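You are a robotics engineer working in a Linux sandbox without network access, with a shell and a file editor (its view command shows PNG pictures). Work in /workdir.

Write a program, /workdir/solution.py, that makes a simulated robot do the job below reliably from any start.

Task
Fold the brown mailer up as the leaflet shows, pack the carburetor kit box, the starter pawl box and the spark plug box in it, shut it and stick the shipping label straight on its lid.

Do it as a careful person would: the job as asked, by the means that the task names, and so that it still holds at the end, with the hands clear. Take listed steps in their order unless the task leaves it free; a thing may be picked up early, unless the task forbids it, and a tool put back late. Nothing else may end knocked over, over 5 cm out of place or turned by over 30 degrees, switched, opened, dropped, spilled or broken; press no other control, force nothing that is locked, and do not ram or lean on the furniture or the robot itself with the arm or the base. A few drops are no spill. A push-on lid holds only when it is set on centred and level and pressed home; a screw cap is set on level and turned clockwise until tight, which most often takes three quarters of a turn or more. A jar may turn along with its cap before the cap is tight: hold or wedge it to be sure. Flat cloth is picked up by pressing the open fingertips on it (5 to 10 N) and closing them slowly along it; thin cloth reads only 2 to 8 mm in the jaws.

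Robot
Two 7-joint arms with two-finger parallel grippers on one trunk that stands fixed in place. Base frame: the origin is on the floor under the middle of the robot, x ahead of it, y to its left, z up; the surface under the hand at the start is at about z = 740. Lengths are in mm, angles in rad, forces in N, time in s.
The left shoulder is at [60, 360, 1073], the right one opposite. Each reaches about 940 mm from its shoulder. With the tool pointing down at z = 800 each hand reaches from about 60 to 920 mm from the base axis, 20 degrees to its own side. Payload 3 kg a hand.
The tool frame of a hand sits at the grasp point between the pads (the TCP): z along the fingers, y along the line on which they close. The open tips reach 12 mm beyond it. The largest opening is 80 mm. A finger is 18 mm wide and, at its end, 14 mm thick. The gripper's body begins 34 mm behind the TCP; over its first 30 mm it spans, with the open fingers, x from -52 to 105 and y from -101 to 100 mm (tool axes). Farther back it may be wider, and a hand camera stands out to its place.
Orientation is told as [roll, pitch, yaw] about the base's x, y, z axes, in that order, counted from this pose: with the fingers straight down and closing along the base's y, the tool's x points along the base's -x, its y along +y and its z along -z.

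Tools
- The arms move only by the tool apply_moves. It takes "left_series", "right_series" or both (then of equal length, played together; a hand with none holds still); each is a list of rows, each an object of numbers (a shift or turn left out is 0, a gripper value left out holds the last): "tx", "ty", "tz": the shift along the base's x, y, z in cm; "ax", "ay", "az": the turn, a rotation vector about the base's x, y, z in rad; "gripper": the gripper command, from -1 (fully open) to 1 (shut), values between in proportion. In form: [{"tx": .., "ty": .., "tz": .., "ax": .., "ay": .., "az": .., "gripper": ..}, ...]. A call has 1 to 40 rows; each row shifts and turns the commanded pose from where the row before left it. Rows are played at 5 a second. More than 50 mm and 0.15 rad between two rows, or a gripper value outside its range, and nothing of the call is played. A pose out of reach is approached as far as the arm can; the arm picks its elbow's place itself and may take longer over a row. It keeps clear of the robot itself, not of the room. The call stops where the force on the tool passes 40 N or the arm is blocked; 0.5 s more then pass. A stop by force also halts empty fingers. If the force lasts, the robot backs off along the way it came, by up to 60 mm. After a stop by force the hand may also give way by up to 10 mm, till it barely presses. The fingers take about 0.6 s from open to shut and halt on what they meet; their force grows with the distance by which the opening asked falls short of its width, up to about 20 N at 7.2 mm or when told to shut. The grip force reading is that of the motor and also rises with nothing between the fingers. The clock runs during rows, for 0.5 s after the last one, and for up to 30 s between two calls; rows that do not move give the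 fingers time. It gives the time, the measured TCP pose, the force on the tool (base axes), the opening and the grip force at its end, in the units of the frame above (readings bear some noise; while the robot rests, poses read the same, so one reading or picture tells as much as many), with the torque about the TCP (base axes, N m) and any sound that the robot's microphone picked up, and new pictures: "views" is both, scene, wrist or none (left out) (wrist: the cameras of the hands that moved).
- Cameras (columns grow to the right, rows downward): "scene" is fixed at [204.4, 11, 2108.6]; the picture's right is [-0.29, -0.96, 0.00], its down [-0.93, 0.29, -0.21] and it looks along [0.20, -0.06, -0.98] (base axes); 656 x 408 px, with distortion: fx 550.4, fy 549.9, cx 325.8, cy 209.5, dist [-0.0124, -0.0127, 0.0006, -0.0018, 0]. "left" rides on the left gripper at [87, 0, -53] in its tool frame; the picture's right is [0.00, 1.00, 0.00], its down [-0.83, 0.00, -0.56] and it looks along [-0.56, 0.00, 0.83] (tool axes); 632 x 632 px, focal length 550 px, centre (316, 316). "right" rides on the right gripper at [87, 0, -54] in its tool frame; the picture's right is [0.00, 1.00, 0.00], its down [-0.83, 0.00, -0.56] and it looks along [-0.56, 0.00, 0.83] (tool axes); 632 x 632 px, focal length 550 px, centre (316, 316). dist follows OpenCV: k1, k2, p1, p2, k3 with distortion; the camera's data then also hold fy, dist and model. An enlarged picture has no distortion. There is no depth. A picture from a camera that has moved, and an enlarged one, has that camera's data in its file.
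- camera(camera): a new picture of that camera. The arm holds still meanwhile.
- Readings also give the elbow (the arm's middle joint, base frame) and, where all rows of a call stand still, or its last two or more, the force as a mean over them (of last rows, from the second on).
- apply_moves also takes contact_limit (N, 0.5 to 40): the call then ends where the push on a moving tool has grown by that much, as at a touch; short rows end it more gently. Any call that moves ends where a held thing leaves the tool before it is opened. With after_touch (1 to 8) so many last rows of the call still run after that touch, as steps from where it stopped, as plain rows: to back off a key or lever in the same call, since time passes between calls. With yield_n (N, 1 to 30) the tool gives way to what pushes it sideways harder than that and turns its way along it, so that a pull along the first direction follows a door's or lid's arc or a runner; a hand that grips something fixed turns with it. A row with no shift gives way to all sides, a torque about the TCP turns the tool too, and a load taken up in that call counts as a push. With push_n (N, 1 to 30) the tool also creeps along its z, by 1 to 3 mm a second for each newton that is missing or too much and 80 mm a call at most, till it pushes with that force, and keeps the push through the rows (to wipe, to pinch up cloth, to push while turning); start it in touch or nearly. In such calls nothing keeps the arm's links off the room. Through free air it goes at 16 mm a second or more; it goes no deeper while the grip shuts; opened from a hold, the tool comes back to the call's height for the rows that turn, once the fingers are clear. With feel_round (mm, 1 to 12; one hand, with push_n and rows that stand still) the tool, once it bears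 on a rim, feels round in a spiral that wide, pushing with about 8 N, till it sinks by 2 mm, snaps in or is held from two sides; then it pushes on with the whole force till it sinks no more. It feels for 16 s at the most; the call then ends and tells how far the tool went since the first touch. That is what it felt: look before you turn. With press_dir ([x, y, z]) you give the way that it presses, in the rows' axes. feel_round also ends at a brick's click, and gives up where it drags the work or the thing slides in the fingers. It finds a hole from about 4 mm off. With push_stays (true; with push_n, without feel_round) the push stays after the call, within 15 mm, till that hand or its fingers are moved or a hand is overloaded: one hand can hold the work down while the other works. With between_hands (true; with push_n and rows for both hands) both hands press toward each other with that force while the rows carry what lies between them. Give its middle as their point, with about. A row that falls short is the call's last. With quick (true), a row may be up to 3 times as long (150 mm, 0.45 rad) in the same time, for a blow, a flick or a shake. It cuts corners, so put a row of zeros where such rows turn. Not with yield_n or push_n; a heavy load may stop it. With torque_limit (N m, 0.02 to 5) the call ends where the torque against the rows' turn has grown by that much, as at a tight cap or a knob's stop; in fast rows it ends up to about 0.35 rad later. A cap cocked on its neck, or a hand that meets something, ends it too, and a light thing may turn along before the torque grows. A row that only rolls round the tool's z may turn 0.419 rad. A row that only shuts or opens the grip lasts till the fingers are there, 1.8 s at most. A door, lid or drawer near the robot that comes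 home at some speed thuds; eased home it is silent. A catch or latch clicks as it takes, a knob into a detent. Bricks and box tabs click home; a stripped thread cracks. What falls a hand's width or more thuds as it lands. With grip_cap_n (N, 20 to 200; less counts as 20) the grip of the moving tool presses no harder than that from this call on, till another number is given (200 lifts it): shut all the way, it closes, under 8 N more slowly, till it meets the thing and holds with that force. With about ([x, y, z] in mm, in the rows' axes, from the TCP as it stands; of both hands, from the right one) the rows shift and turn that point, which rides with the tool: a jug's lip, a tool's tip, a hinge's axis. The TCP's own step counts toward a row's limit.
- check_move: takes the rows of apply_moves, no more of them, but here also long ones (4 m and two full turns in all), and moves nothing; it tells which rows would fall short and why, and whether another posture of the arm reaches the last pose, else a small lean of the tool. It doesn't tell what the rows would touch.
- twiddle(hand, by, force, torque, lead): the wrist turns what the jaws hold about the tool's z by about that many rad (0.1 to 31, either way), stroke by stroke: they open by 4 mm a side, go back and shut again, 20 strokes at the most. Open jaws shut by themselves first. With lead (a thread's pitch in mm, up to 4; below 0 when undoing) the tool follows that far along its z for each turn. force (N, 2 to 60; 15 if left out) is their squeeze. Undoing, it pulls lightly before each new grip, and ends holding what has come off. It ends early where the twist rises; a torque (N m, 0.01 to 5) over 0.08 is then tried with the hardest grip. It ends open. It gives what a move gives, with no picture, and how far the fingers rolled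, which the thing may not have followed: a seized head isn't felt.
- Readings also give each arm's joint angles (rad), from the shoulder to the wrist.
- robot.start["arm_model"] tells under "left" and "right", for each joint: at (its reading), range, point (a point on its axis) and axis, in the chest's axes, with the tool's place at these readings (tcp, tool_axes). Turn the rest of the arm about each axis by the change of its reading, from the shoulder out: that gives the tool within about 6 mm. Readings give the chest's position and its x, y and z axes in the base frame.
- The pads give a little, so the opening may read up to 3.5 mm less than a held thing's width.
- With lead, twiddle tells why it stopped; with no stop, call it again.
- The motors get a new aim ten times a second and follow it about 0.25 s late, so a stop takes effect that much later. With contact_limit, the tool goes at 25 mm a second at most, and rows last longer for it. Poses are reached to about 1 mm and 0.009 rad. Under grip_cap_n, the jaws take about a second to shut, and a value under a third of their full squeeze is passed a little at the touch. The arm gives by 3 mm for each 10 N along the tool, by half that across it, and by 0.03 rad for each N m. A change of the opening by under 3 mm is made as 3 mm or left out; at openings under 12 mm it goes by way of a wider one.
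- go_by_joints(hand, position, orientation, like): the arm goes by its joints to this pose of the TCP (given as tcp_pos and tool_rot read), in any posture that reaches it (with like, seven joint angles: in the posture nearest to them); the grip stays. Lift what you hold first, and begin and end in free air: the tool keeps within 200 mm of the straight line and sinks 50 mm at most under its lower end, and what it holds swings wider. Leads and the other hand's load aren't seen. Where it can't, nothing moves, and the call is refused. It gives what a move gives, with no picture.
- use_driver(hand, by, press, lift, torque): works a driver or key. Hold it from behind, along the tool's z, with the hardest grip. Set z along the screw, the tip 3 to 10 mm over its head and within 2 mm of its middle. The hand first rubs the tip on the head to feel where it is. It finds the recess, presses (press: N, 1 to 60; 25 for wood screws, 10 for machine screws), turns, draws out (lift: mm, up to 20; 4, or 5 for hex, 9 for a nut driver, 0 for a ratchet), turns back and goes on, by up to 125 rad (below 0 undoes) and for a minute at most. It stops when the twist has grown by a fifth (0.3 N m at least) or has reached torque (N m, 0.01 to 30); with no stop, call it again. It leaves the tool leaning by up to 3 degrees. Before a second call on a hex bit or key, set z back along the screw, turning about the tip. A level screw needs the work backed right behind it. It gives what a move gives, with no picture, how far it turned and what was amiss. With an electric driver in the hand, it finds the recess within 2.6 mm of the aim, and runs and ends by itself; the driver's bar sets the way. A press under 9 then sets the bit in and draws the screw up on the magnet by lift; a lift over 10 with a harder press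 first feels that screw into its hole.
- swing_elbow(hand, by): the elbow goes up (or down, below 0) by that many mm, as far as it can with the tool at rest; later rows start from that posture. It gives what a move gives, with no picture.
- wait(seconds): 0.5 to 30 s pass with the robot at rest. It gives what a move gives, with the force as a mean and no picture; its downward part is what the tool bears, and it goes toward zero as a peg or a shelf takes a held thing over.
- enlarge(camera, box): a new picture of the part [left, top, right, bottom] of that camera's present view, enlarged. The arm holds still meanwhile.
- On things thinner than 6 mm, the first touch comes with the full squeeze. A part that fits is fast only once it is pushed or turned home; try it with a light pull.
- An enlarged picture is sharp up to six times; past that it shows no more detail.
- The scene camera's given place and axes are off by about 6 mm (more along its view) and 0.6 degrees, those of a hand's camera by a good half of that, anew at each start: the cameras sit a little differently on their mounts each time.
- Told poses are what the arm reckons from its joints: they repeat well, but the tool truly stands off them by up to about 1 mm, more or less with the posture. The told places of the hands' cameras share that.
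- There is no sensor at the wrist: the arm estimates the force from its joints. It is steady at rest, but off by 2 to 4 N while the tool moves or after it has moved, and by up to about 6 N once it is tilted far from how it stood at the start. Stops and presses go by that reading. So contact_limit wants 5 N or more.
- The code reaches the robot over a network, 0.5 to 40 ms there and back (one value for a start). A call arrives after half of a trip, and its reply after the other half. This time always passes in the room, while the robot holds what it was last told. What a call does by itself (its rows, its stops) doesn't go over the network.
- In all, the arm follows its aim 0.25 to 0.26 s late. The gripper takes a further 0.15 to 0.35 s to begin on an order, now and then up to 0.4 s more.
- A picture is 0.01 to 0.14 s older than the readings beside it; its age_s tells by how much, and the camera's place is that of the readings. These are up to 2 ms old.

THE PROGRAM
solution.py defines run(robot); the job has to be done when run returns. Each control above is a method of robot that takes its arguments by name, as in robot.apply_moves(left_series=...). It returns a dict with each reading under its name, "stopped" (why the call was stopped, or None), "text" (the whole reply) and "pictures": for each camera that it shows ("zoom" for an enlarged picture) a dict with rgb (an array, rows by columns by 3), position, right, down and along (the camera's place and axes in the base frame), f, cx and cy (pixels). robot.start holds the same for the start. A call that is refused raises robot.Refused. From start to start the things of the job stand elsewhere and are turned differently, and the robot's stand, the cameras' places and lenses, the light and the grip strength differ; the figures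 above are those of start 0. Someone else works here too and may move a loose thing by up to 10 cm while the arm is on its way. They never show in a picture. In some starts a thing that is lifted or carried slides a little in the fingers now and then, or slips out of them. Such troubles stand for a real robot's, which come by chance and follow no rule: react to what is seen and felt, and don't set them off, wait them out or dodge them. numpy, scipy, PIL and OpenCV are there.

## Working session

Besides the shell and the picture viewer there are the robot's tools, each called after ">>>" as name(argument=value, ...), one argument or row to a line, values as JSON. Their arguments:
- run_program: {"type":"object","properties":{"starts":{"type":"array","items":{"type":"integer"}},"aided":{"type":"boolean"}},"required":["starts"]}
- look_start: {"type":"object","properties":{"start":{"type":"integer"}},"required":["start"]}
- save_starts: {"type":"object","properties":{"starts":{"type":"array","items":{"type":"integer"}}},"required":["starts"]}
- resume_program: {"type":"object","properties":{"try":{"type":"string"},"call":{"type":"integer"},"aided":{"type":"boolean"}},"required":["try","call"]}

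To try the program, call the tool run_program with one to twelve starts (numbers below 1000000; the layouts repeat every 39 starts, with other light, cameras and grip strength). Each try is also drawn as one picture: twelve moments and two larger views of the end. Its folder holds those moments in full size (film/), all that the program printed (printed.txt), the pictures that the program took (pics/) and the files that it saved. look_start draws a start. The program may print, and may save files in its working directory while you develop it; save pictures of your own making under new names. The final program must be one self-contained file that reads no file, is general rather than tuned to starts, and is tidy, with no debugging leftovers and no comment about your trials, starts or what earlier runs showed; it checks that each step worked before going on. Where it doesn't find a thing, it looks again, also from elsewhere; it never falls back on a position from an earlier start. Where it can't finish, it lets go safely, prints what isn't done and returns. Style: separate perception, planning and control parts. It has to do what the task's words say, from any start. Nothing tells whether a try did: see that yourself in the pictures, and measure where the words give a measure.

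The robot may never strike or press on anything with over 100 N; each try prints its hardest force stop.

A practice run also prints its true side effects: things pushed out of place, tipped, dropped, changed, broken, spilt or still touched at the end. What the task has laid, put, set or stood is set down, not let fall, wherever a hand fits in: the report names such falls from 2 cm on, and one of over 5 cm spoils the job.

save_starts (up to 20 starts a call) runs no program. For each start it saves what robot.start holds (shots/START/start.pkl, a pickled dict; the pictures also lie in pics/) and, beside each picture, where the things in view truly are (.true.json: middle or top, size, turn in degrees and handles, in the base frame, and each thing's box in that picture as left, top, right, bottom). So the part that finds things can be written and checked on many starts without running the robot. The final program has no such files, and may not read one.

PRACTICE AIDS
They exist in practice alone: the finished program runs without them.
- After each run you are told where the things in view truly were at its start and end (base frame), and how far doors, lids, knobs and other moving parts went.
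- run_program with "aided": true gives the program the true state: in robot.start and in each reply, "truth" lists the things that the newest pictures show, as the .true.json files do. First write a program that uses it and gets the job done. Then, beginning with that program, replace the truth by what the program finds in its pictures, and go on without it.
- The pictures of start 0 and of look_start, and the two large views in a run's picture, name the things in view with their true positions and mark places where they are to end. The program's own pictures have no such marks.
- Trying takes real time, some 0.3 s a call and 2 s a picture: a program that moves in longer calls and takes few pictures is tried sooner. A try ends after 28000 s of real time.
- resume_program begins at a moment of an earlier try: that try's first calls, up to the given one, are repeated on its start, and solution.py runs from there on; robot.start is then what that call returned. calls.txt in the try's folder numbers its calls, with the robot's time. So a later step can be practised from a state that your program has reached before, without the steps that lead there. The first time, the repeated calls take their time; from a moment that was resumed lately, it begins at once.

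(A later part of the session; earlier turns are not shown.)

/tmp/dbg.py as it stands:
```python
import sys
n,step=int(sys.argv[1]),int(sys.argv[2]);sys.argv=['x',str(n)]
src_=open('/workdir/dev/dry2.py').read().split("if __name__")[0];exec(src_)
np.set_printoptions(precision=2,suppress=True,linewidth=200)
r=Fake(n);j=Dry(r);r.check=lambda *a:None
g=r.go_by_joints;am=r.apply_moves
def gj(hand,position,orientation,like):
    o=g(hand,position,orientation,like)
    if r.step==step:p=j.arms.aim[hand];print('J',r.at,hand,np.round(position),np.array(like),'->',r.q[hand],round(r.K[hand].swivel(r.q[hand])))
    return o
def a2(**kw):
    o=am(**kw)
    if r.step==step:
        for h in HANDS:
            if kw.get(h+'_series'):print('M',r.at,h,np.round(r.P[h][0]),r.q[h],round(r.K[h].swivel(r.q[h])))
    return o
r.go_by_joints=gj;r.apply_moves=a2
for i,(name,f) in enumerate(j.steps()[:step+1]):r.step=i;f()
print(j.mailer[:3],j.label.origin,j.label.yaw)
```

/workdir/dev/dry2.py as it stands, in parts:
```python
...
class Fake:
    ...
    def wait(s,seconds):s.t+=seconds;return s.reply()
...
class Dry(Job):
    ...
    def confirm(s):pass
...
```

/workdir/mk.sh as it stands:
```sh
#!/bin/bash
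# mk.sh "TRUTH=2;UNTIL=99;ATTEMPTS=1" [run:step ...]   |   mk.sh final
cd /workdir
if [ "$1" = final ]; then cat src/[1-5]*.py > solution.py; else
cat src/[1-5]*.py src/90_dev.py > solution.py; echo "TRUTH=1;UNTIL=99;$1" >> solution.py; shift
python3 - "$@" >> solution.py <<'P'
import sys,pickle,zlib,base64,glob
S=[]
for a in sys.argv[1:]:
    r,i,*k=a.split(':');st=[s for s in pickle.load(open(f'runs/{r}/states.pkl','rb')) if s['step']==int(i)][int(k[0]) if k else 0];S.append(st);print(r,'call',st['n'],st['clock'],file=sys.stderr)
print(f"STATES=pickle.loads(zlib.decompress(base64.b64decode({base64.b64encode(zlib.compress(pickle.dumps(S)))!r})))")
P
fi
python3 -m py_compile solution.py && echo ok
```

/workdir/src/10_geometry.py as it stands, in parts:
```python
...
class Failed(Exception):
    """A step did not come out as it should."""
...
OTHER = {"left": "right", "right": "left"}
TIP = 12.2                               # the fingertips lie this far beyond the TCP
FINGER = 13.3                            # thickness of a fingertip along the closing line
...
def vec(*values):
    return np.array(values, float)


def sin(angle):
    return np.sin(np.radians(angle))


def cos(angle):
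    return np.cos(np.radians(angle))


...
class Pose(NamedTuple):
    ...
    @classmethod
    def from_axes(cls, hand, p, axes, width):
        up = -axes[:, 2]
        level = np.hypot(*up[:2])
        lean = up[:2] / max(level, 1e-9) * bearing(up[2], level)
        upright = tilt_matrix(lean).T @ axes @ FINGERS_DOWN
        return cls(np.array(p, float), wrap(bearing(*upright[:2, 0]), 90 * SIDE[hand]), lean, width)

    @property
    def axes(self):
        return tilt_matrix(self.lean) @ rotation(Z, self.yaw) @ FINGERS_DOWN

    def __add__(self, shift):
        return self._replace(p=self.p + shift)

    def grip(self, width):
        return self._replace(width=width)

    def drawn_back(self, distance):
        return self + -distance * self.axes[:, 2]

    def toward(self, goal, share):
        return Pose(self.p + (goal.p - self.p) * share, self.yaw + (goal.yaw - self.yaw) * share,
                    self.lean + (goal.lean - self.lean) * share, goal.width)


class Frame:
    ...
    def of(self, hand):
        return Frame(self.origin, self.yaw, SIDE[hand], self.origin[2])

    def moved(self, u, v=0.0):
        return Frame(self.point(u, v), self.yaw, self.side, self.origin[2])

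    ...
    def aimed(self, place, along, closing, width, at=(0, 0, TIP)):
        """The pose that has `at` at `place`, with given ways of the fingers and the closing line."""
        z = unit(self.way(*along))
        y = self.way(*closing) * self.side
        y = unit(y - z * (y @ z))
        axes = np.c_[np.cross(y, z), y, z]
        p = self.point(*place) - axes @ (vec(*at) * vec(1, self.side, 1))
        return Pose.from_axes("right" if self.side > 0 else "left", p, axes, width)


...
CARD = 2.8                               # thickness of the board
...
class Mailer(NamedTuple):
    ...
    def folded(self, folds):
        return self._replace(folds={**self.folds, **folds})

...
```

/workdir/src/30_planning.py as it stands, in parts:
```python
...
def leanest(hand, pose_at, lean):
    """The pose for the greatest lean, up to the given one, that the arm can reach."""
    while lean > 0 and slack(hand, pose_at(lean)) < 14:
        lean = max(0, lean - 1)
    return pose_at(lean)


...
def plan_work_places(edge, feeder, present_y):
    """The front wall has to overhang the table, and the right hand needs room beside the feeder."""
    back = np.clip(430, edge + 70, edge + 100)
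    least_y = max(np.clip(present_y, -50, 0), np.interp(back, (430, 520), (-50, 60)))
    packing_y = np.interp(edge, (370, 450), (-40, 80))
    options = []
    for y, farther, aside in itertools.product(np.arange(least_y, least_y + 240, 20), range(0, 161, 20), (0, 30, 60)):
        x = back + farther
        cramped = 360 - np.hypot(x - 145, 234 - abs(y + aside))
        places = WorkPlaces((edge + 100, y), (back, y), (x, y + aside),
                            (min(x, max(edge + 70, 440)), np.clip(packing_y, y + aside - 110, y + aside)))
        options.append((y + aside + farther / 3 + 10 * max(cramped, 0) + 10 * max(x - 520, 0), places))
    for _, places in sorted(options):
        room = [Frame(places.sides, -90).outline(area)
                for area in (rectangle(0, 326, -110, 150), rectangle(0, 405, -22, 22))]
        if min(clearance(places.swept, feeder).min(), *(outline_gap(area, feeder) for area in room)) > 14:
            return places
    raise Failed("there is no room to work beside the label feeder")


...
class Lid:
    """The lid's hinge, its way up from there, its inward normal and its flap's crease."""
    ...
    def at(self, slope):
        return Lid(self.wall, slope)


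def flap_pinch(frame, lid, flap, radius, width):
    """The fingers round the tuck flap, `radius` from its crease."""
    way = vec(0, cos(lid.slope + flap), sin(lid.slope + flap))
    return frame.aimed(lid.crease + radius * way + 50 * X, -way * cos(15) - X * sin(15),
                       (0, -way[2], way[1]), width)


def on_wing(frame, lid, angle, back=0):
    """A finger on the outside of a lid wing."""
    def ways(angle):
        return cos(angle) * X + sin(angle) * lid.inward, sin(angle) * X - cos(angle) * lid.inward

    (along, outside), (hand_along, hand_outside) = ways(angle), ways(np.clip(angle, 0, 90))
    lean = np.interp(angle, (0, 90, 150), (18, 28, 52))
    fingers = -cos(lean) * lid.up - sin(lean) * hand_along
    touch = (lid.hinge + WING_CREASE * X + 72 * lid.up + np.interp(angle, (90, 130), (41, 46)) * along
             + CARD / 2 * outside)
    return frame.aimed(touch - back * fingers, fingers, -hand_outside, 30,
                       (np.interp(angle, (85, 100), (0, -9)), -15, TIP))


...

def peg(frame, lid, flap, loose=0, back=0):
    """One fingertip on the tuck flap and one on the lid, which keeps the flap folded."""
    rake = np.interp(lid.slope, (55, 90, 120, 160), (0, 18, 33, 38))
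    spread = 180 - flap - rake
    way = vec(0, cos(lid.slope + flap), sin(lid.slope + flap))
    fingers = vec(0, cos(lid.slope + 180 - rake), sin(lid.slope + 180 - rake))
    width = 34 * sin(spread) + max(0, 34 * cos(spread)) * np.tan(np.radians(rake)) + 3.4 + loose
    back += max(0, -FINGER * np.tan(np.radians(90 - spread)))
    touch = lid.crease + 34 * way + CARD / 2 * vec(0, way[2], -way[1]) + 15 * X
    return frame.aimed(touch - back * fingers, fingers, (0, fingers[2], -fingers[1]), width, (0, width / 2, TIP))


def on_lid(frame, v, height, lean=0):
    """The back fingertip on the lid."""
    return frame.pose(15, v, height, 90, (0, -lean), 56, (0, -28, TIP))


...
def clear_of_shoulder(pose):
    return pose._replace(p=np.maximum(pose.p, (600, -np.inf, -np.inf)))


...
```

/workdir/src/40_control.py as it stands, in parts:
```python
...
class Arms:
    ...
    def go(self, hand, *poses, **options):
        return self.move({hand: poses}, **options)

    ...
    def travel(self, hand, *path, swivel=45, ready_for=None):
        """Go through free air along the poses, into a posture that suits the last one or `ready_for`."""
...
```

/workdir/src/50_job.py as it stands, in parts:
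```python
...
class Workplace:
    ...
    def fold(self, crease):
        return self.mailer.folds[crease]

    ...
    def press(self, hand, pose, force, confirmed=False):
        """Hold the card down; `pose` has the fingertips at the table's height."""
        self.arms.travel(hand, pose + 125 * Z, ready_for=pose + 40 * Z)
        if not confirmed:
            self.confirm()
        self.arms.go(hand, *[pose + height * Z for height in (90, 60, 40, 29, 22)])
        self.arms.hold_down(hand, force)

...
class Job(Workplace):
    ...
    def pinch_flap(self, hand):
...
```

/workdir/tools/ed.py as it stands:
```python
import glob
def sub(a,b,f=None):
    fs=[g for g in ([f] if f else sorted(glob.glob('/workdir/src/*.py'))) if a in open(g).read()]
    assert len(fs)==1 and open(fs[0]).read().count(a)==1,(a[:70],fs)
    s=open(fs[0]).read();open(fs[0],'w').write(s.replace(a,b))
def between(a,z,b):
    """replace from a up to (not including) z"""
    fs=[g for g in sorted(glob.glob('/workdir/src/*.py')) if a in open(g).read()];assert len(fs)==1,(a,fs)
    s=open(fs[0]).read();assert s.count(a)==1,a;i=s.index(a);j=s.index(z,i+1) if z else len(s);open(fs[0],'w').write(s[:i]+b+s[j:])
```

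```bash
        if self.is_at(place):
            return frame
        goal = Mailer(*place, -90, self.mailer.folds)
        frame = goal.frame.of(hand).moved(*self.frame(hand).local(frame.origin)[:2])
        self.arms.go(hand, wall_pinch(frame, 0), step=8, turn=2)
        self.mailer = goal
        return frame

    def bring_to(self, place):
        """Slide the mailer, by its front wall, back to a place that it has strayed far from."""
        if np.linalg.norm(vec(*place) - self.mailer[:2]) > 30 or abs(wrap(self.mailer.yaw + 90)) > 8:
            self.unpinch("right", self.shift("right", self.pinch("right"), place))
            self.stand_by("right")
            self.look()

    def set_down(self, hand, box, pose_at):
        """Lower the held box till it touches, and let go; `pose_at` takes a height and an opening."""
        self.arms.go(hand, pose_at(0, box.size[1] - 8), step=5, contact_limit=8, carrying=True)
        above = self.arms.aim[hand].p[2] - pose_at(0, 0).p[2]
        if above > box.size[2] + 12:
            raise Failed("the box is held up on its way down")
        opened = self.arms.aim[hand].grip(box.size[1] + 12)
        self.load = None
        self.arms.go(hand, *[opened] * 4, pose_at(125, opened.width), step=25)

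    def set_on_table(self, hand, name, box):
        self.go_round(hand, box_grasp(hand, box, 60, -8))
        self.set_down(hand, box, lambda above, width: box_grasp(hand, box, above, width - box.size[1]))
        self.boxes[name] = box

    # ---- mishaps

    def put_back(self):
        """Set a box that is still in the hand down where it was taken."""
        hand, name = self.load
        self.load = None
        if abs(self.arms.width(hand) - self.boxes[name].size[1]) < 5.5:
            self.arms.lift(hand, max(TABLE + 125 - self.arms.aim[hand].p[2], 15))
            self.set_on_table(hand, name, self.boxes[name])

    def let_go(self, hand):
        self.arms.resume_from_measured(hand)
        if self.arms.force(hand)[2] > 9:
            self.arms.go(hand, self.arms.aim[hand] + 12 * Z)
        self.arms.grip(hand, min(self.arms.width(hand) + 24, 80))
        if self.arms.aim[hand].p[2] < TABLE + 130:
            self.arms.go(hand, self.arms.aim[hand].drawn_back(70), step=15)
        self.arms.lift(hand, max(TABLE + 190 - self.arms.aim[hand].p[2], 15))

    def withdraw(self, hand):
        if self.mailer:
            self.go_round(hand, standby_pose(hand, self.mailer, self.arms.aim[hand].width))
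        else:
            self.arms.unfold(hand, rest_pose(hand))

    def back_off(self, blocked):
        """Get both hands clear of the work, as far as each part of that can be done."""
        outer_first = sorted(HANDS, key=lambda hand: self.arms.aim[hand].p[1] * SIDE[hand])
        actions = [self.put_back] if self.load else [self.arms.retrace] if blocked else []
        for action in actions + [functools.partial(action, hand)
                                 for action in (self.let_go, self.withdraw) for hand in outer_first]:
            try:
                action()
            except Failed as failure:
                print(f"Backing off: {failure}")


class Job(Workplace):
    """The steps of the job. Each checks its result, and can be begun again after `back_off`."""

    def steps(self):
        do = functools.partial
        return [Step("find the things", self.survey),
                Step("slide the blank to the table's edge", self.place_blank),
                Step("fold the front wall up", self.fold_front_wall, ("front wall",)),
                Step("raise the lid", self.raise_lid, LID_CREASES),
                Step("fold the back wall up", self.fold_back_wall, LID_CREASES),
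                *[Step(f"fold the {hand} {ENDS[end]} ear in", do(self.fold_ear, hand, end),
                       (f"{hand} {ENDS[end]} ear",)) for hand in ("right", "left") for end in (1, -1)],
                *[Step(f"roll the {hand} side in", do(self.roll_side, hand),
                       ("back wall", *(f"{hand} {part}" for part in STRIP))) for hand in HANDS],
                *[Step(f"pack the {name}", do(self.pack, name)) for name in BOX_SIZES],
                *[Step(f"fold the {hand} lid wing in", do(self.fold_wing, hand), ("lid", f"{hand} lid wing"))
                  for hand in HANDS],
                Step("fold the tuck flap", self.fold_flap, LID_CREASES[1:]),
                Step("shut the lid", self.shut_lid, LID_CREASES[1:]),
                Step("stick the label on the lid", self.stick_label)]

    # ---- finding the things, and sliding the blank

    def survey(self):
        for hand in HANDS:
            self.arms.unfold(hand, rest_pose(hand))
        views = [self.eyes.take(camera) for camera in ("scene", *HANDS)]
        blank = self.search(find_blank, views, "left")
        views.append(self.eyes.close_up(blank.corners))
        for hand in HANDS:
            for turn in (0, 180):
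                views += self.view_from(hand, place_of(blank)[:2], turn)
            self.arms.travel(hand, rest_pose(hand))
        blank = self.eyes.calibrate(views, blank)
        if blank is None:
            raise Failed("the pictures of the blank do not agree")
        self.edge = find_table_edge(views)
        self.label = self.search(find_label, views, "right")
        for name in BOX_SIZES:
            self.boxes[name] = self.search(lambda views: find_box(views, name, self.edge), views, "left")
        self.mailer = blank

    def place_blank(self):
        self.places = plan_work_places(self.edge, self.feeder, self.mailer.y)
        for _ in range(8):
            path = plan_slide(place_of(self.mailer), self.places, self.edge, self.feeder, self.boxes.values())
            hindering = np.flatnonzero(boxes_in_the_way(path, self.places, self.boxes.values()))
            if len(hindering):
                self.park_box(list(self.boxes)[hindering[0]], path)
            elif np.all(abs(path[-1] - path[0]) < (6, 15, 3)):
                return
            else:
                self.stroke(path)
        raise Failed("the blank does not follow the hands")

    def stroke(self, path):
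        """Slide the blank under both hands, along as much of the path as they can follow."""
        count, grasp = plan_stroke(path, self.edge, self.feeder)
        if count < 2:
            raise Failed("the hands find no place on the blank")
        hovering = pressing_poses(path[0], grasp, 150)
        for hand in sorted(HANDS, key=lambda hand: -np.linalg.norm(hovering[hand].p - self.arms.aim[OTHER[hand]].p)):
            self.arms.travel(hand, hovering[hand])
        self.look()
        if np.linalg.norm(wrap(place_of(self.mailer) - path[0])) > 8:
            return
        self.arms.move({hand: [pose + height * Z for height in (110, 70, 40, 24, 16)]
                        for hand, pose in pressing_poses(path[0], grasp, 0).items()})
        self.arms.move({hand: [self.arms.aim[hand]] * 8 for hand in HANDS}, push_n=8, **DOWNWARD)
        poses = {hand: [pressing_poses(place, grasp, 0)[hand] for place in path[:count]] for hand in HANDS}
        self.arms.move({hand: [pose + (self.arms.aim[hand].p - poses[hand][0].p) for pose in poses[hand][1:]]
                        for hand in HANDS}, step=16, push_n=8, **DOWNWARD)
        self.arms.move({hand: [self.arms.aim[hand] + height * Z for height in (12, 160)] for hand in HANDS})
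        for hand in HANDS:
            self.arms.resume_from_measured(hand)
        self.mailer = blank_at(path[count - 1])
        self.look()

    # ---- the small boxes

    def other_boxes(self, name):
        return [box for other, box in self.boxes.items() if other != name]

    def find_box_again(self, name):
        """The box as seen from close above it, and the hand that stands there."""
        for _ in range(4):
            hand = "left" if self.boxes[name].y > self.mailer.y - 100 else "right"
            lookout = box_lookout(hand, self.boxes[name], self.edge)
            far = np.linalg.norm(self.arms.aim[hand].p[:2] - lookout.p[:2]) > 110
            (self.go_round if far else self.arms.travel)(hand, lookout)
            views = [self.eyes.take(hand), self.eyes.take("scene")]
            box = self.boxes[name] = self.search(lambda views: find_box(views, name, self.edge), views, hand)
            if np.linalg.norm(box_lookout(hand, box, self.edge).p - self.arms.aim[hand].p) < 25:
                return box, hand
        raise Failed(f"the {name} does not keep still")

    def draw_box(self, hand, name):
        """Draw a box away from the leaflet under the fingertips."""
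        box = self.boxes[name]
        spot = plan_drawing(box, [thing.outline for thing in (self.mailer, *self.other_boxes(name))], self.edge)
        self.arms.go(hand, *[box_grasp(hand, box._replace(yaw=0), above, -box.size[1]) for above in (60, 32, 22)],
                     step=20)
        self.arms.bear(hand, 6)
        self.arms.bear(hand, 6, self.arms.aim[hand] + vec(spot.x - box.x, spot.y - box.y, 0), step=8)
        self.arms.lift(hand, 110)
        self.boxes[name] = spot

    def pick_box(self, name):
        """Lift a box; returns the hand that holds it."""
        for opening in (16, 16, 10, 16, 10):
            box, hand = self.find_box_again(name)
            if overreach(box, self.edge) > 0:
                self.draw_box(hand, name)
                continue
            self.arms.go(hand, box_grasp(hand, box, 80, opening), box_grasp(hand, box, 28, opening), step=25)
            if not self.arms.go(hand, box_grasp(hand, box, 0, opening), step=5, contact_limit=8):
                self.arms.grip(hand, box.size[1] - 8)
                if abs(self.arms.width(hand) - box.size[1]) < 5:
                    self.load = hand, name
                    self.arms.go(hand, box_grasp(hand, box, 105, -8), step=22, carrying=True)
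                    return hand
                self.arms.grip(hand, box.size[1] + opening)
            self.arms.lift(hand, 100)
        raise Failed(f"the fingers do not get hold of the {name}")

    def park_box(self, name, path):
        spot = plan_parking(self.boxes[name], self.other_boxes(name), path, self.places, self.edge)
        if spot is None:
            raise Failed(f"there is no room for the {name}")
        for hand in HANDS:
            self.arms.travel(hand, rest_pose(hand))
        self.set_on_table(self.pick_box(name), name, self.boxes[name]._replace(x=spot.x, y=spot.y))

    def pack(self, name):
        if not box_in_mailer(self.views, name, self.mailer):
            self.bring_to(self.places.packing)
            hand = self.pick_box(name)
            box, pose_at = self.boxes[name], functools.partial(packing_pose, self.mailer.frame, name)
            self.go_round(hand, pose_at(95, box.size[1] - 8))
            self.confirm()
            self.set_down(hand, box, pose_at)
            self.look()
            if not box_in_mailer(self.views, name, self.mailer):
                raise Failed(f"the {name} is not in the mailer")
        del self.boxes[name]

    # ---- the front and back walls

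    def fold_front_wall(self):
        if abs(self.mailer.x - self.edge - 100) > 9 or abs(wrap(self.mailer.yaw + 90)) > 5:
            self.place_blank()
        aside = np.clip(self.mailer.y - np.interp(self.mailer.x, (360, 440), (25, -80)), -40, 32)
        frame = self.frame("right").moved(aside)
        outside = behind(frame, -1, WALL_CREASE + WALL + 12, 0, 28)
        self.stand_by("left")
        self.arms.travel("right", outside + 110 * Z, ready_for=on_wall(frame, -1, 70))
        self.press("left", self.frame("left").pose(-aside, 21, 0, 180, (14, 26)), 27)
        self.arms.go("right", *[outside + height * Z for height in (75, 45, 28, 20)])
        if self.arms.go("right", outside + -12 * Z, step=5, contact_limit=7):
            self.edge -= 16
            raise Failed("the blank does not overhang the table")
        self.arms.go("right", *[under_front_wall(frame, angle) for angle in (0, 8, 18, 30, 42, 52)],
                     *[on_wall(frame, -1, angle) for angle in range(70, 151, 10)], step=8)
        self.arms.wait(6)
        self.arms.go("right", *[on_wall(frame, -1, angle) for angle in (125, 100, 70)], step=15)
        self.arms.lift("right", 90)
        self.arms.lift("left", 130)
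        self.arms.travel("left", scoop(self.frame("left"), 125, 150))
        self.look({"front wall": 84})
        self.check("front wall", 72)

    def hold_base(self):
        self.press("right", self.frame("right").pose(-20, -28, 0, 0, (0, -15)), 25, confirmed=True)

    def raise_lid(self):
        """Tip the blank to get a finger under the tuck flap, and swing that up."""
        if self.fold("back wall") > 30:
            return
        self.arms.travel("left", scoop(self.frame("left"), 125, 150))
        held = self.shift("right", self.pinch("right", 126), self.places.back)
        self.look()
        frame, tipped = self.frame("left"), functools.partial(tipping_blank, self.frame("right"), wall_pinch(held, 0))
        self.arms.move({"right": [tipped(angle) for angle in (4, 8, 12, 15, 15, 15)],
                        "left": [scoop(frame, *place) for place in
                                 ((120, 130), (115, 110), (108, 90), (100, 70), (90, 14), (60, 12))]}, step=10, turn=4)
        self.arms.move({"right": [tipped(angle) for angle in (10, 5, 2, 0)],
                        "left": [scoop(frame, 62, 14), *[scoop_swing(frame, angle) for angle in (12, 16, 21)]]},
                       step=7, turn=2.5)
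        self.unpinch("right", held)
        self.hold_base()
        self.arms.go("left", *[scoop_swing(frame, angle) for angle in range(25, 91, 5)], step=10)
        self.arms.wait(4)
        self.arms.go("left", *[behind_flap(frame.moved(32), angle) for angle in (86, 75, 65, 55, 46, 37)], step=15)
        self.look({"back wall": 44, "lid": 0, "tuck flap": 0})
        self.check("back wall", 30)

    def fold_back_wall(self):
        if self.fold("back wall") > 60:
            return
        frame = self.frame("left").moved(32)
        way = way_behind_lid(frame, self.mailer.folds)
        if self.arms.force("right")[2] < 9:
            self.hold_base()
        if np.linalg.norm(way[0].p - self.arms.aim["left"].p) > 130:
            self.go_round("left", way[0])
        self.arms.go("left", *way, step=15)
        self.arms.go("left", *[on_wall(frame, 1, angle) for angle in (80, 90, 100, 110, 120, 130, 140, 145, 150)],
                     step=5)
        self.arms.wait(10)
        self.arms.go("left", *[on_wall(frame, 1, angle) for angle in (130, 110, 90, 70)],
                     behind(frame, 1, 162, 45, 30), leanest("left", lambda lean: behind(frame, 1, 222, 160, lean), 20),
                     step=12)
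        self.arms.go("left", self.arms.aim["left"] + frame.way(230, -20, 20))
        self.arms.lift("right", 140)
        self.stand_by("right", "left")
        self.look({"back wall": 75, "lid": -22, "tuck flap": 0})
        self.check("back wall", 60)

    # ---- the ears and the sides

    def fold_ear(self, hand, end):
        self.bring_to(self.places.sides)
        other, ear = OTHER[hand], f"{hand} {ENDS[end]} ear"
        frame, wall, first = self.frame(hand), self.fold(f"{ENDS[end]} wall"), self.fold(ear) - 8
        start = on_ear(frame, end, wall, first, 7)
        self.arms.travel(hand, start.drawn_back(130), swivel=55 if end > 0 else 30)
        if end > 0:
            self.press(other, strip_holder(self.frame(other), 0), 12)
        else:
            held = self.pinch(other)
            self.arms.go(other, wall_pinch(held, 0) + -3.5 * Z)
        self.arms.go(hand, *[start.drawn_back(distance) for distance in (95, 60, 36, 20, 9, 0)])
        self.arms.go(hand, *[on_ear(frame, end, wall, angle) for angle in range(0, 151, 15) if angle > first], step=8)
        self.arms.wait(6)
        self.arms.go(hand, *[on_ear(frame, end, wall, angle) for angle in (130, 110, 90, 70)],
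                     on_ear(frame, end, wall, 70, 6), step=12)
        self.arms.go(hand, self.arms.aim[hand].drawn_back(65), step=25)
        self.stand_by(hand)
        if end > 0:
            self.arms.lift(other, 130)
        else:
            self.unpinch(other, held)
        self.look({ear: 88, "back wall": min(self.fold("back wall"), 68)})
        self.check(ear, 72)

    def raise_side(self, hand, held):
        """The other hand tips the mailer, so that a finger gets under the side strip."""
        frame, other = self.frame(hand), OTHER[hand]
        self.arms.move({other: [wall_pinch(held, 0, roll) for roll in (4, 8, 12, 12, 12, 12)],
                        hand: [under_strip(frame, *place) for place in
                               ((250, 110), (250, 100), (250, 90), (250, 80), (242, 65), (224, 65))]}, step=10, turn=4)
        self.arms.move({other: [wall_pinch(held, 0, roll) for roll in (8, 4, 0)],
                        hand: [under_strip(frame, u, 65) for u in (223, 220, 216)]}, turn=2)
        self.arms.go(hand, *[on_side(frame, *key) for key in SIDE_RAISING], step=8)

    def square_back_wall(self, hand):
        """Press on a back ear's top edge, which draws the back wall upright; returns the way to let it go."""
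        frame, wall = self.frame(hand), self.fold("back wall")
        self.arms.travel(hand, on_ear_top(frame, wall, 70) + frame.way(0, -25), on_ear_top(frame, wall, 35))
        self.arms.go(hand, on_ear_top(frame, wall, 8), step=9)
        self.arms.bear(hand, 14, push_stays=True)
        offset = self.arms.aim[hand].p - on_ear_top(frame, wall).p
        self.arms.bear(hand, 14, *[on_ear_top(frame, angle) + offset for angle in (*np.linspace(wall, 90, 8)[1:], 90)],
                       push_stays=True)
        return [on_ear_top(frame, angle, above) + offset for angle, above in ((85, 3), (80, 8), (80, 90))]

    def lock_side(self, hand):
        """Squeeze the doubled wall, and press it down with the palm till its tabs snap in."""
        frame = self.frame(hand)
        self.arms.go(hand, *[round_side(frame, 28.5, width) for width in (19, 15, 12, 12, 0, 0, 0, 0, 0)],
                     step=7, turn=5)
        if not 7 < self.arms.width(hand) < 11.5:
            raise Blocked("the inner wall does not come down")
        self.arms.go(hand, *[round_side(frame, height, 7) for height in (25, 22, 20, 19, 19, 19, 17.5, 17.5)])
        self.arms.go(hand, *[round_side(frame, 17.5, 12)] * 5)
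        self.arms.go(hand, *[self.arms.aim[hand].grip(30)] * 4, frame.pose(96, 0, 130, width=30),
                     frame.pose(170, -10, 150, width=30), step=25)

    def roll_side(self, hand):
        other, (outer, top, inner) = OTHER[hand], [f"{hand} {part}" for part in STRIP]
        first = self.fold(f"{other} inner wall") < 45
        self.bring_to(self.places.sides)
        self.arms.travel(hand, under_strip(self.frame(hand), 255, 135))
        held = self.pinch(other)
        self.look()
        self.raise_side(hand, held)
        if first:
            self.arms.go(hand, *[on_side(self.frame(hand), *key) for key in SIDE_CREASING], step=10)
            self.unpinch(other, held)
            letting_go = self.square_back_wall(other)
            self.look({"back wall": 91, outer: 39, top: 2, inner: 2})
        self.arms.go(hand, *[on_side(self.frame(hand), *key) for key in (SIDE_RAISING[-1], *SIDE_OVER_EARS)],
                     step=7, turn=5)
        if first:
            self.arms.go(other, *letting_go, step=20)
        self.arms.go(hand, *[on_side(self.frame(hand), *key) for key in SIDE_DOWN], step=5, turn=5)
        self.lock_side(hand)
        if not first:
            self.unpinch(other, held)
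        self.stand_by(hand, other)
        self.look({"back wall": 85, outer: 90, top: 90, inner: 90})
        if self.fold(top) + self.fold(inner) < 168:
            raise Failed("the inner wall has not locked")

    # ---- the lid

    def pinch_flap(self, hand):
        frame, lid, flap = self.frame(hand), Lid.of(self.mailer), self.fold("tuck flap")
        self.arms.travel(hand, flap_pinch(frame, lid, flap, 100, 50) + frame.way(90, -30),
                         flap_pinch(frame, lid, flap, 85, 50), swivel=40)
        self.confirm()
        self.arms.go(hand, flap_pinch(frame, lid, flap, 30, 50), step=15)
        self.arms.go(hand, *[flap_pinch(frame, lid, flap, 30, width) for width in (20, 20, 0, 0, 0, 0, 0)])
        if not 1.5 < self.arms.width(hand) < 4.5:
            raise Failed("the fingers missed the tuck flap")

    def release_flap(self, hand):
        opened = self.arms.aim[hand].grip(40)
        self.arms.go(hand, *[opened] * 4, opened.drawn_back(60), step=20)
        self.arms.go(hand, opened.drawn_back(70) + self.frame(hand).way(130, -20))

    def fold_wing(self, hand):
        self.stand_by(*HANDS)
        self.bring_to(self.places.packing)
        wing, frame, lid = f"{hand} lid wing", self.frame(hand), Lid.of(self.mailer)
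        first = self.fold(wing) - 18
        self.pinch_flap(OTHER[hand])
        self.arms.travel(hand, on_wing(frame, lid, first, 90) + frame.way(40, -20), on_wing(frame, lid, first, 60),
                         swivel=62)
        self.arms.go(hand, on_wing(frame, lid, first), step=15)
        self.arms.go(hand, *[on_wing(frame, lid, angle) for angle in range(0, 151, 15) if angle > first], step=9)
        self.arms.wait(5)
        self.arms.go(hand, *[on_wing(frame, lid, angle) for angle in (130, 110, 90, 75)],
                     on_wing(frame, lid, 75, 70), step=14)
        self.arms.go(hand, self.arms.aim[hand] + frame.way(110, -60))
        self.stand_by(hand)
        self.release_flap(OTHER[hand])
        self.stand_by(OTHER[hand])
        self.look({wing: 90, "lid": self.fold("lid"), "tuck flap": self.fold("tuck flap")})
        self.check(wing, 80)

    def hold_rim(self, hand):
        frame = self.frame(hand)
        self.arms.travel(hand, rim_holder(frame, 120) + frame.way(20, -10), swivel=40)
        self.confirm()
        self.arms.go(hand, rim_holder(frame, 80), step=9)
        self.arms.hold_down(hand, 18, 8)

    def fold_flap(self):
        hand, holder = lid_hands(self.mailer)
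        frame, lid, first = self.frame(hand), Lid.of(self.mailer), self.fold("tuck flap")
        self.hold_rim(holder)
        self.pinch_flap(hand)
        self.arms.go(hand, *[flap_pinch(frame, lid.at(np.interp(flap - first, (0, 50), (lid.slope, 47))), flap, 30, 0)
                             for flap in range(10, 111, 10) if flap > first])
        self.arms.wait(4)
        self.arms.go(hand, *[flap_pinch(frame, lid.at(slope), flap, 30, 0)
                             for slope, flap in ((49, 100), (52, 85), (56, 68))])
        opened = self.arms.aim[hand].grip(36)
        self.arms.go(hand, *[opened] * 4, opened.drawn_back(55), step=20)
        self.look({"lid": 56 - lid.wall, "tuck flap": 65})
        self.check("tuck flap", 45)

    def shut_lid(self):
        hand, holder = lid_hands(self.mailer)
        frame, lid, flap = self.frame(hand), Lid.of(self.mailer), self.fold("tuck flap")
        if self.arms.force(holder)[2] < 9:
            self.hold_rim(holder)
        self.arms.travel(hand, peg(frame, lid.at(85), flap, 25, 60), peg(frame, lid, flap, 25, 45),
                         peg(frame, lid, flap, 25, 20), swivel=40)
        self.arms.go(hand, *[peg(frame, lid.at(lid.slope + turned), angle, loose) for turned, angle, loose in
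                             ((0, flap, 25), (4, 85, 16), (10, 100, 8), (18, 112, 2))], step=8)
        self.arms.go(hand, *[peg(frame, lid.at(slope), 112) for slope in (100, 110, 120, 130, 140, 150, 155, 160)],
                     step=9)
        pegged = self.arms.aim[hand]
        _, v, z = frame.local(pegged.p + pegged.axes @ vec(0, -SIDE[hand] * pegged.width / 2, TIP))
        self.arms.go(hand, on_lid(frame, v - 3, z - 3, 24), on_lid(frame, -28, 80, 10), on_lid(frame, -32, 72), step=4)
        self.arms.go(hand, on_lid(frame, -32, 65), step=2)
        self.arms.go(hand, on_lid(frame, -32, 140), step=20)
        self.arms.lift(holder, 80)
        self.stand_by(*HANDS)
        self.look({"back wall": 90, "lid": 90, "tuck flap": 90})
        if Lid.of(self.mailer).slope < 176:
            raise Failed("the lid stays open")

    # ---- the label

    def pick_label(self):
        """Take the label by the end that overhangs the feeder; returns how it is held."""
        self.arms.travel("right", viewing_pose("right", self.label.origin[:2], 90, 230))
        frame = self.label = self.search(find_label, [self.eyes.take("right"), self.eyes.take("scene")], "right")
        nip = plan_nip(self.arms.kinematics["right"], frame)
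        v, z = -50 + 14 * sin(nip.lean), -14 * cos(nip.lean) - 3
        width = (4 - z) / sin(nip.lean)
        self.arms.travel("right", nip.pose(frame, -45, 110, width), ready_for=nip.pose(frame, -40, -13))
        self.eyes.take("right"), self.eyes.close_up(frame.origin[None], 110)
        self.arms.go("right", nip.pose(frame, v - 22, z + 30, width), nip.pose(frame, v - 22, z, width), step=20)
        self.arms.go("right", nip.pose(frame, v, z, width), step=6)
        self.arms.go("right", nip.pose(frame, v, z + 9, width), nip.pose(frame, v, z + 14, width / 2),
                     *[nip.pose(frame, v + 2, z + 18)] * 4, step=5)
        self.arms.go("right", *[nip.pose(frame, *place) for place in ((-30, 30), (-15, 70), (-5, 130))], step=12)
        return nip

    def press_label(self, frame):
        """Dab the label down from its middle outward."""
        self.arms.travel("right", frame.pose(0, 0, 60, width=28))
        for v in (0, 14, 28, 41, -14, -28, -41):
            self.arms.go("right", self.arms.aim["right"] + 12 * Z, frame.pose(0, v, 9, width=28), step=15)
            self.arms.bear("right", 7)
        self.arms.lift("right", 90)

    def stick_label(self):
        nip = self.pick_label()
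        frame = Frame(self.mailer.frame.point(20, 2), self.mailer.yaw, height=TABLE + RIM + 1)
        hovering = nip.pose(frame, -4, 140)
        self.arms.travel("right", clear_of_shoulder(self.arms.aim["right"].toward(hovering, 0.4)), hovering,
                         ready_for=nip.pose(frame, -32, 14))
        self.look()
        self.arms.travel("left", label_lookout(frame))
        self.look()
        self.arms.go("right", *[nip.pose(frame, *place) for place in ((-4, 75), (-14, 50))], step=8)
        self.look()
        self.arms.go("right", nip.pose(frame, -32, 14), step=8)
        self.look()
        self.arms.go("right", *[nip.pose(frame, -32, 14, 16)] * 4, nip.pose(frame, -64, 16, 16),
                     nip.pose(frame, -94, 40, 16), step=7)
        self.arms.lift("right", 90)
        self.look()
        self.stand_by("left")
        self.press_label(frame)
        self.stand_by("right")
        self.look()


def carry_out(job, steps):
    """Do the steps in turn, each with a few attempts; returns those that are not done."""
    for index, step in enumerate(steps):
        for attempt in range(ATTEMPTS):
            try:
                if attempt and job.mailer:
                    job.look_again(step.creases)
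                step.action()
                break
            except Failed as failure:
                print(f"Trying to {step.name}: {failure}")
                job.back_off(isinstance(failure, Blocked))
        else:
            return steps[index:]
    return []


def run(robot):
    job = Job(robot)
    undone = carry_out(job, job.steps())
    print("Not done: " + "; ".join(step.name for step in undone) if undone else "The job is done.")
E
cat >> src/30_planning.py <<'E'


def clear_of_shoulder(pose):
    return pose._replace(p=np.maximum(pose.p, (600, -np.inf, -np.inf)))


def label_lookout(frame):
    """The left camera beyond the hanging label, facing its printed side."""
    return frame.of("left").pose(110, 110, 150, 135, width=80)
E
python3 - <<'E'
import sys;sys.path.insert(0,'/workdir/tools')
from ed import *
f='/workdir/src/90_dev.py'
sub("; job.packed = {k: Box(*b) for k, b in state['packed'].items()}","",f)
sub(" packed={k: tuple(b) for k, b in m.packed.items()},","",f)
sub("steps = [(n, wrapped(i, n, f)) for i, (n, f) in enumerate(job.steps())]","steps = [st._replace(action=wrapped(i, st.name, st.action)) for i, st in enumerate(job.steps())]",f)
sub("[n for n, _ in carry_out(job, steps)]","[st.name for st in carry_out(job, steps)]",f)
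sub("looks.append(dict(n=tap.n, step=step,","looks.append(dict(n=tap.n, step=step, by=sys._getframe(1).f_code.co_name,",f)
sub("        tap.say('true' if true else 'seen',","        if sys._getframe(1).f_code.co_name != 'confirm' or TRUTH < 2: tap.say('true' if true else 'seen',",f)
f='/workdir/dev/dry2.py'
sub("for i,(name,f) in enumerate(j.steps()[:TO]):","for i,(name,f,_) in enumerate(j.steps()[:TO]):",f)
sub("    def pack(s,name):super().pack(name);s.packed[name]=1","    def confirm(s):pass\n    def set_down(s,*a):super().set_down(*a);s.done=True\nS.box_in_mailer=lambda *a:'box' in sys._getframe(1).f_locals",f)
sub("if n not in J.packed and np","if np",f)
sub("'lock_side':9.1,","'lock_side':9.1,",f)
sub("return lambda *a:None","return lambda *a,**k:None",f)
E
./mk.sh "TRUTH=2;UNTIL=99;ATTEMPTS=2"; time OMP_NUM_THREADS=1 python3 dev/dry2.py 2,14,20,21,23,25,28,32,34,35 2>&1 | cut -c1-220
```

```text
ok
2 652s 335 calls [397.5 -13.  397.5 -13.  437.5 -13.  437.5 -40. ] 
14 701s 364 calls [357.  30. 357.  30. 477.  60. 440. -40.] 
20 725s 375 calls [394.5 180.  394.5 180.  514.5 210.  440.  100. ] 
21 668s 342 calls [418.5 -30.  418.5 -30.  458.5 -30.  440.  -40. ] 
23 669s 342 calls [393.   0. 393.   0. 433.   0. 433. -40.] 
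25 665s 339 calls [499.5  -1.7 469.5  -1.7 469.5  -1.7 469.5  -1.7] 
28 710s 368 calls [349. -30. 349. -30. 409.   0. 409. -40.] 
32 683s 353 calls [402.  10. 402.  10. 482.  70. 440. -40.] 
34 629s 316 calls [513.   14.8 483.   14.8 483.   14.8 483.   14.8] 
35 666s 346 calls [550.  60. 520.  60. 520.  60. 520.  60.] 
0.T | l j2neg -39@23,-37@34(x5) ; r j2neg -17@28,-2@25
1.stroke:258<place_blank:248T | l body/hand 14@25
1.go_round:100<find_box_again:285T | l j4 3@28
1.pick_box:310<park_box:327 | l j4 4@28
1.pick_box:315<park_box:327 | l j4 2@28
1.go_round:100<set_on_table:155T | l j4 8@28
2.fold_front_wall:357 | r cam/hand 15@2,15@14(x10)
2.fold_front_wall:361 | r hand/arm 24@35
4.stand_by:95<fold_back_wall:410T | r j2neg -31@28,-28@2(x6)
4.fold_back_wall:409 | r j2neg -9@28
12.draw_box:296<pick_box:308 | l blk/leaflet 0@23,3@25
12.pick_box:311<pack:332 | l body/leaflet 8@25
16.fold_flap:549 | l reach -91@35 ; l j6 0@35
16.fold_flap:552 | l reach -64@35 ; l j6 0@35
17.stand_by:95<shut_lid:576T | l body/left lid wing 8@28,9@2(x4)
17.shut_lid:564T | r reach -16@20 ; l reach -17@35
18.stick_label:611T | r j6 7@21 ; r f+/lid 3@21 ; r f+/front wall -1@21 ; r j2neg -7@21
18.pick_label:592<stick_label:608 | r j6 5@34
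18.pick_label:593<stick_label:608 | r j6 8@34
real	1m10.488s
user	2m13.983s
sys	0m1.385s
```

```bash
cd /workdir && sed -i 's/for i,(name,f) in/for i,(name,f,_) in/' /tmp/dbg.py && OMP_NUM_THREADS=1 python3 /tmp/dbg.py 2 3 | grep right | tail -6;  OMP_NUM_THREADS=1 python3 /tmp/dbg.py 2 4 | grep right; OMP_NUM_THREADS=1 python3 /tmp/dbg.py 21 18 | sed -n '8,20p'; OMP_NUM_THREADS=1 python3 /tmp/dbg.py 35 16 | tail -8
```

```text
J 3.press:104<hold_base:368T right [343.  26. 879.] [-0.28  0.29  1.11  2.55 -0.89  0.34  0.77] -> [-0.28  0.29  1.11  2.55 -0.89  0.34  0.77] 15
J 3.press:104<hold_base:368T right [361.  12. 877.] [ 0.29  0.14  0.56  2.55 -0.69  0.36  1.26] -> [ 0.29  0.14  0.56  2.55 -0.69  0.36  1.26] 4
J 3.press:104<hold_base:368T right [366.   7. 877.] [ 0.52  0.13  0.34  2.54 -0.68  0.38  1.47] -> [ 0.52  0.13  0.34  2.54 -0.68  0.38  1.47] 2
M 3.press:107<hold_base:368 right [366.   7. 774.] [ 0.65  0.44  0.14  2.41 -1.17  0.26  1.91] 3
M 3.press:108<hold_base:368 right [366.   7. 774.] [ 0.65  0.44  0.14  2.41 -1.17  0.26  1.91] 3
M 3.press:108<hold_base:368 right [366.   7. 774.] [ 0.65  0.44  0.14  2.41 -1.17  0.26  1.91] 3
M 4.fold_back_wall:409 right [366.   7. 914.] [ 0.47  0.02  0.41  2.55 -0.5   0.45  1.32] 0
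J 4.stand_by:95<fold_back_wall:410T right [ 428. -136.  921.] [-0.36 -0.21  0.97  2.7   0.34  0.45 -0.51] -> [-0.36 -0.21  0.97  2.7   0.34  0.45 -0.51] -10
J 4.stand_by:95<fold_back_wall:410T right [ 471. -236.  926.] [-0.86 -0.28  1.18  2.63  0.59  0.65 -1.57] -> [-0.86 -0.28  1.19  2.63  0.59  0.65 -1.56] -15
J 4.stand_by:95<fold_back_wall:410T right [ 477. -250.  926.] [-1.77  0.29  1.95  2.63 -0.31  0.6  -1.04] -> [-1.76  0.28  1.94  2.63 -0.3   0.6  -1.05] 15
J 4.stand_by:95<fold_back_wall:410T right [ 483. -264.  927.] [-1.52  0.78  1.66  2.55 -0.92  0.9  -0.74] -> [-1.52  0.78  1.66  2.55 -0.92  0.9  -0.74] 45
M 18.pick_label:594<stick_label:608 right [ 457. -557.  829.] [-2.    0.85  1.2   2.69  0.23  0.05 -3.36] 46
M 18.pick_label:596<stick_label:608 right [ 485. -539.  954.] [-2.31  0.67  1.7   2.72  0.3   0.26 -3.12] 38
J 18.stick_label:611T right [ 554. -421.  954.] [-1.82  0.56  1.5   2.73 -0.2  -0.15 -2.29] -> [-1.82  0.56  1.5   2.73 -0.2  -0.15 -2.29] 32
J 18.stick_label:611T right [ 600. -343.  955.] [-1.21  0.32  1.1   2.62 -0.39 -0.3  -1.75] -> [-1.21  0.32  1.1   2.62 -0.39 -0.3  -1.75] 16
J 18.stick_label:611T right [ 559. -263.  955.] [-0.57  0.08  0.72  2.76 -0.08 -0.42 -1.61] -> [-0.57  0.08  0.72  2.76 -0.08 -0.42 -1.61] 3
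J 18.stick_label:611T right [ 517. -183.  956.] [ 0.17  0.07  0.44  2.74  0.75 -0.49 -1.95] -> [ 0.17  0.07  0.44  2.74  0.75 -0.49 -1.95] 2
J 18.stick_label:611T right [ 476. -103.  956.] [ 1.43  0.18 -0.48  2.55  1.48 -0.51 -2.25] -> [ 1.42  0.18 -0.49  2.57  1.35 -0.51 -2.13] -5
J 18.stick_label:611T right [469. -90. 956.] [ 2.05  0.26 -1.09  2.63  1.05 -0.24 -1.73] -> [ 2.19  0.47 -1.25  2.62  1.22 -0.22 -1.79] -25
J 18.stick_label:611T right [462. -77. 956.] [ 2.1   0.21 -1.36  2.75 -0.5   0.01 -0.41] -> [ 2.33  0.61 -1.68  2.73 -0.53 -0.15 -0.23] -35
J 18.stick_label:611T right [455. -63. 957.] [ 0.55 -0.06  0.12  2.56 -1.64  0.43  0.57] -> [ 0.55 -0.07  0.12  2.56 -1.62  0.43  0.55] 0
J 18.stick_label:611T right [448. -50. 957.] [-0.91  0.65  1.71  2.57 -1.82  1.06  0.47] -> [-0.91  0.65  1.71  2.57 -1.82  1.06  0.47] 38
M 18.stick_label:614 left [473. 221. 927.] [-1.42  0.78  1.66  2.55 -0.93  0.89 -0.63] 45
J 18.stick_label:614T left [554.  87. 963.] [-0.77  0.78  1.42  2.08 -0.87  1.1  -1.15] -> [-0.77  0.78  1.42  2.08 -0.87  1.1  -1.15] 45
J 16.pinch_flap:504<fold_flap:548T left [ 666.  188. 1009.] [-0.58  0.9   1.12  1.39 -0.34  1.6  -0.99] -> [-0.58  0.9   1.12  1.39 -0.34  1.6  -0.99] 46
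J 16.pinch_flap:504<fold_flap:548T left [685. 113. 998.] [-0.29  0.92  0.92  1.19 -0.23  1.6  -0.99] -> [-0.29  0.92  0.92  1.19 -0.23  1.6  -0.99] 40
M 16.pinch_flap:507<fold_flap:548 left [660. 113. 949.] [-0.36  0.89  0.92  1.41 -0.24  1.44 -0.99] 39
M 16.pinch_flap:508<fold_flap:548 left [660. 113. 949.] [-0.36  0.89  0.92  1.41 -0.24  1.44 -0.99] 39
M 16.fold_flap:549 left [630. 113. 909.] [ 1.43  1.16 -1.12  2.35 -0.1  -0.58 -0.37] -60
M 16.fold_flap:552 left [631. 113. 939.] [ 0.11  0.33  0.14  2.23 -1.11 -0.1  -0.29] 3
M 16.fold_flap:555 left [601. 127. 983.] [-0.31  0.17  0.59  2.4  -0.78 -0.04 -0.61] 5
(np.int64(520), np.float64(60.0), -90) [ 783. -345.  815.] -95.0
```

```bash
cd /workdir && python3 - <<'E'
import sys;sys.path.insert(0,'tools')
from ed import *
sub("self.arms.travel(hand, pose + 125 * Z, ready_for=pose + 40 * Z)","self.arms.travel(hand, pose + 125 * Z)")
sub("pose(-20, -28, 0, 0, (0, -15)), 25,","pose(-20, -30, 0, 0, (0, -14)), 25,")
between("def clear_of_shoulder(pose):","def label_lookout","")
sub('''        self.arms.travel("right", clear_of_shoulder(self.arms.aim["right"].toward(hovering, 0.4)), hovering,
                         ready_for=nip.pose(frame, -32, 14))''','''        self.arms.travel("right", self.arms.aim["right"].toward(hovering, 0.5)._replace(lean=vec(0, 0)), hovering,
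                         ready_for=nip.pose(frame, -32, 14))''')
between('''def flap_pinch(frame''','''def on_wing''','''def flap_pinch(frame, outward, lid, flap, radius, width):
    """The fingers round the tuck flap, `radius` from its crease, with the hand slanted `outward`."""
    way = vec(0, cos(lid.slope + flap), sin(lid.slope + flap))
    return frame.aimed(lid.crease + radius * way + 45 * X, -way * cos(outward) - X * sin(outward),
                       (0, -way[2], way[1]), width)


''')
between('''    def pinch_flap(self, hand):''','''        if not 1.5 < self.arms.width(hand) < 4.5:
            raise Failed("the fingers missed the tuck''','''    def pinch_flap(self, hand, outward):
        frame = self.frame(hand)
        pinch = functools.partial(flap_pinch, frame, outward, Lid.of(self.mailer), self.fold("tuck flap"))
        self.arms.travel(hand, pinch(100, 50) + frame.way(90, -30), pinch(85, 50), swivel=40)
        self.confirm()
        self.arms.go(hand, pinch(30, 50), step=15)
        self.arms.go(hand, *[pinch(30, width) for width in (20, 20, 0, 0, 0, 0, 0)])
''')
sub("self.pinch_flap(OTHER[hand])","self.pinch_flap(OTHER[hand], 15)")
between('''        self.pinch_flap(hand)
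''','''        opened = self.arms.aim[hand].grip(36)''','''        self.pinch_flap(hand, -10)
        pinch = functools.partial(flap_pinch, frame, -10, radius=30, width=0)
        self.arms.go(hand, *[pinch(lid.at(np.interp(flap - first, (0, 50), (lid.slope, 47))), flap)
                             for flap in range(10, 111, 10) if flap > first])
        self.arms.wait(4)
        self.arms.go(hand, *[pinch(lid.at(slope), flap) for slope, flap in ((49, 100), (52, 85), (56, 68))])
''')
between('''def peg(frame, lid, flap''','''def on_lid''','''def peg(frame, lid, flap, loose=0, back=0):
    """One fingertip on the tuck flap and one on the lid, which keeps the flap folded."""
    def pose(rake):
        spread = 180 - flap - rake
        way = vec(0, cos(lid.slope + flap), sin(lid.slope + flap))
        fingers = vec(0, cos(lid.slope + 180 - rake), sin(lid.slope + 180 - rake))
        width = 34 * sin(spread) + max(0, 34 * cos(spread)) * np.tan(np.radians(rake)) + 3.4 + loose
        touch = lid.crease + 34 * way + CARD / 2 * vec(0, way[2], -way[1]) + 15 * X
        touch -= (back + max(0, -FINGER * np.tan(np.radians(90 - spread)))) * fingers
        return frame.aimed(touch, fingers, (0, fingers[2], -fingers[1]), width, (0, width / 2, TIP))

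    best = np.interp(lid.slope, (55, 90, 120, 160), (0, 18, 33, 38))
    return leanest(frame.hand, lambda spare: pose(best - 15 + spare), 15)


''')
sub('''    def moved(self, u, v=0.0):''','''    @property
    def hand(self):
        return "right" if self.side > 0 else "left"

    def moved(self, u, v=0.0):''')
sub('''Pose.from_axes("right" if self.side > 0 else "left", p, axes, width)''','''Pose.from_axes(self.hand, p, axes, width)''')
sub("(370, 450), (-40, 80))","(370, 450), (-40, 40))")
E
./mk.sh "TRUTH=2;UNTIL=99;ATTEMPTS=2"; time OMP_NUM_THREADS=1 python3 dev/dry2.py 0,2,9,20,21,24,25,28,34,35 14 19 -c 2>&1 | cut -c1-220;  OMP_NUM_THREADS=1 python3 /tmp/dbg.py 35 16 | tail -4;OMP_NUM_THREADS=1 python3 /tmp/dbg.py 2 16 | tail -4
```

```text
ok
0 708s 367 calls [393. 120. 393. 120. 513. 150. 440.  40.] 
2 647s 330 calls [397.5 -13.  397.5 -13.  437.5 -13.  437.5 -40. ] 
9 665s 338 calls [451.5 -30.  430.  -30.  450.  -30.  440.  -40. ] 
20 722s 370 calls [394.5 180.  394.5 180.  514.5 210.  440.  100. ] 
21 650s 331 calls [418.5 -30.  418.5 -30.  458.5 -30.  440.  -40. ] 
24 689s 359 calls [439.5  51.  430.   51.  490.  111.  440.    1. ] 
25 665s 338 calls [499.5  -1.7 469.5  -1.7 469.5  -1.7 469.5 -10.5] 
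28 715s 368 calls [349. -30. 349. -30. 409.   0. 409. -40.] 
34 628s 315 calls [513.   14.8 483.   14.8 483.   14.8 483.    3. ] 
35 663s 343 calls [550.  60. 520.  60. 520.  60. 520.  40.] 
16.pinch_flap:507<fold_flap:548 | r reach -3@20
17.shut_lid:566 | l body/tuck flap -3@0,-3@2(x9) ; r body/tuck flap -3@20
17.shut_lid:568 | l body/tuck flap -17@0,-17@2(x9) ; r body/tuck flap -17@20
17.stand_by:95<shut_lid:576T | l body/left lid wing 8@0,8@24(x6)
18.stick_label:611T | r reach -113@28 ; r j6 0@28 ; r j5 0@28 ; r j7 10@28 ; r f+/lid -6@28
18.pick_label:592<stick_label:608 | r j6 5@34
18.pick_label:593<stick_label:608 | r j6 8@34
M 16.fold_flap:550 left [630. 103. 909.] [-0.03  0.44  0.6   2.22 -2.18  0.98  0.85] 14
M 16.fold_flap:553 left [630. 103. 939.] [-0.19  0.38  0.68  2.11 -1.3   0.64 -0.05] 14
M 16.fold_flap:555 left [600.  93. 984.] [-0.23  0.21  0.76  2.2  -1.13  0.64 -0.13] 9
(np.int64(520), np.float64(60.0), -90) [ 783. -345.  815.] -95.0
M 16.fold_flap:550 left [547.  30. 909.] [ 0.12  0.41  0.68  2.29 -1.99  1.13  0.87] 15
M 16.fold_flap:553 left [548.  30. 939.] [-0.09  0.32  0.79  2.2  -1.26  0.75  0.1 ] 13
M 16.fold_flap:555 left [518.  20. 984.] [-0.13  0.15  0.87  2.26 -1.06  0.74  0.  ] 7
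(np.float64(437.5), np.float64(-13.0), -90) [ 689. -279.  815.] -122.0
real	1m9.384s
user	2m5.698s
sys	0m1.276s
```

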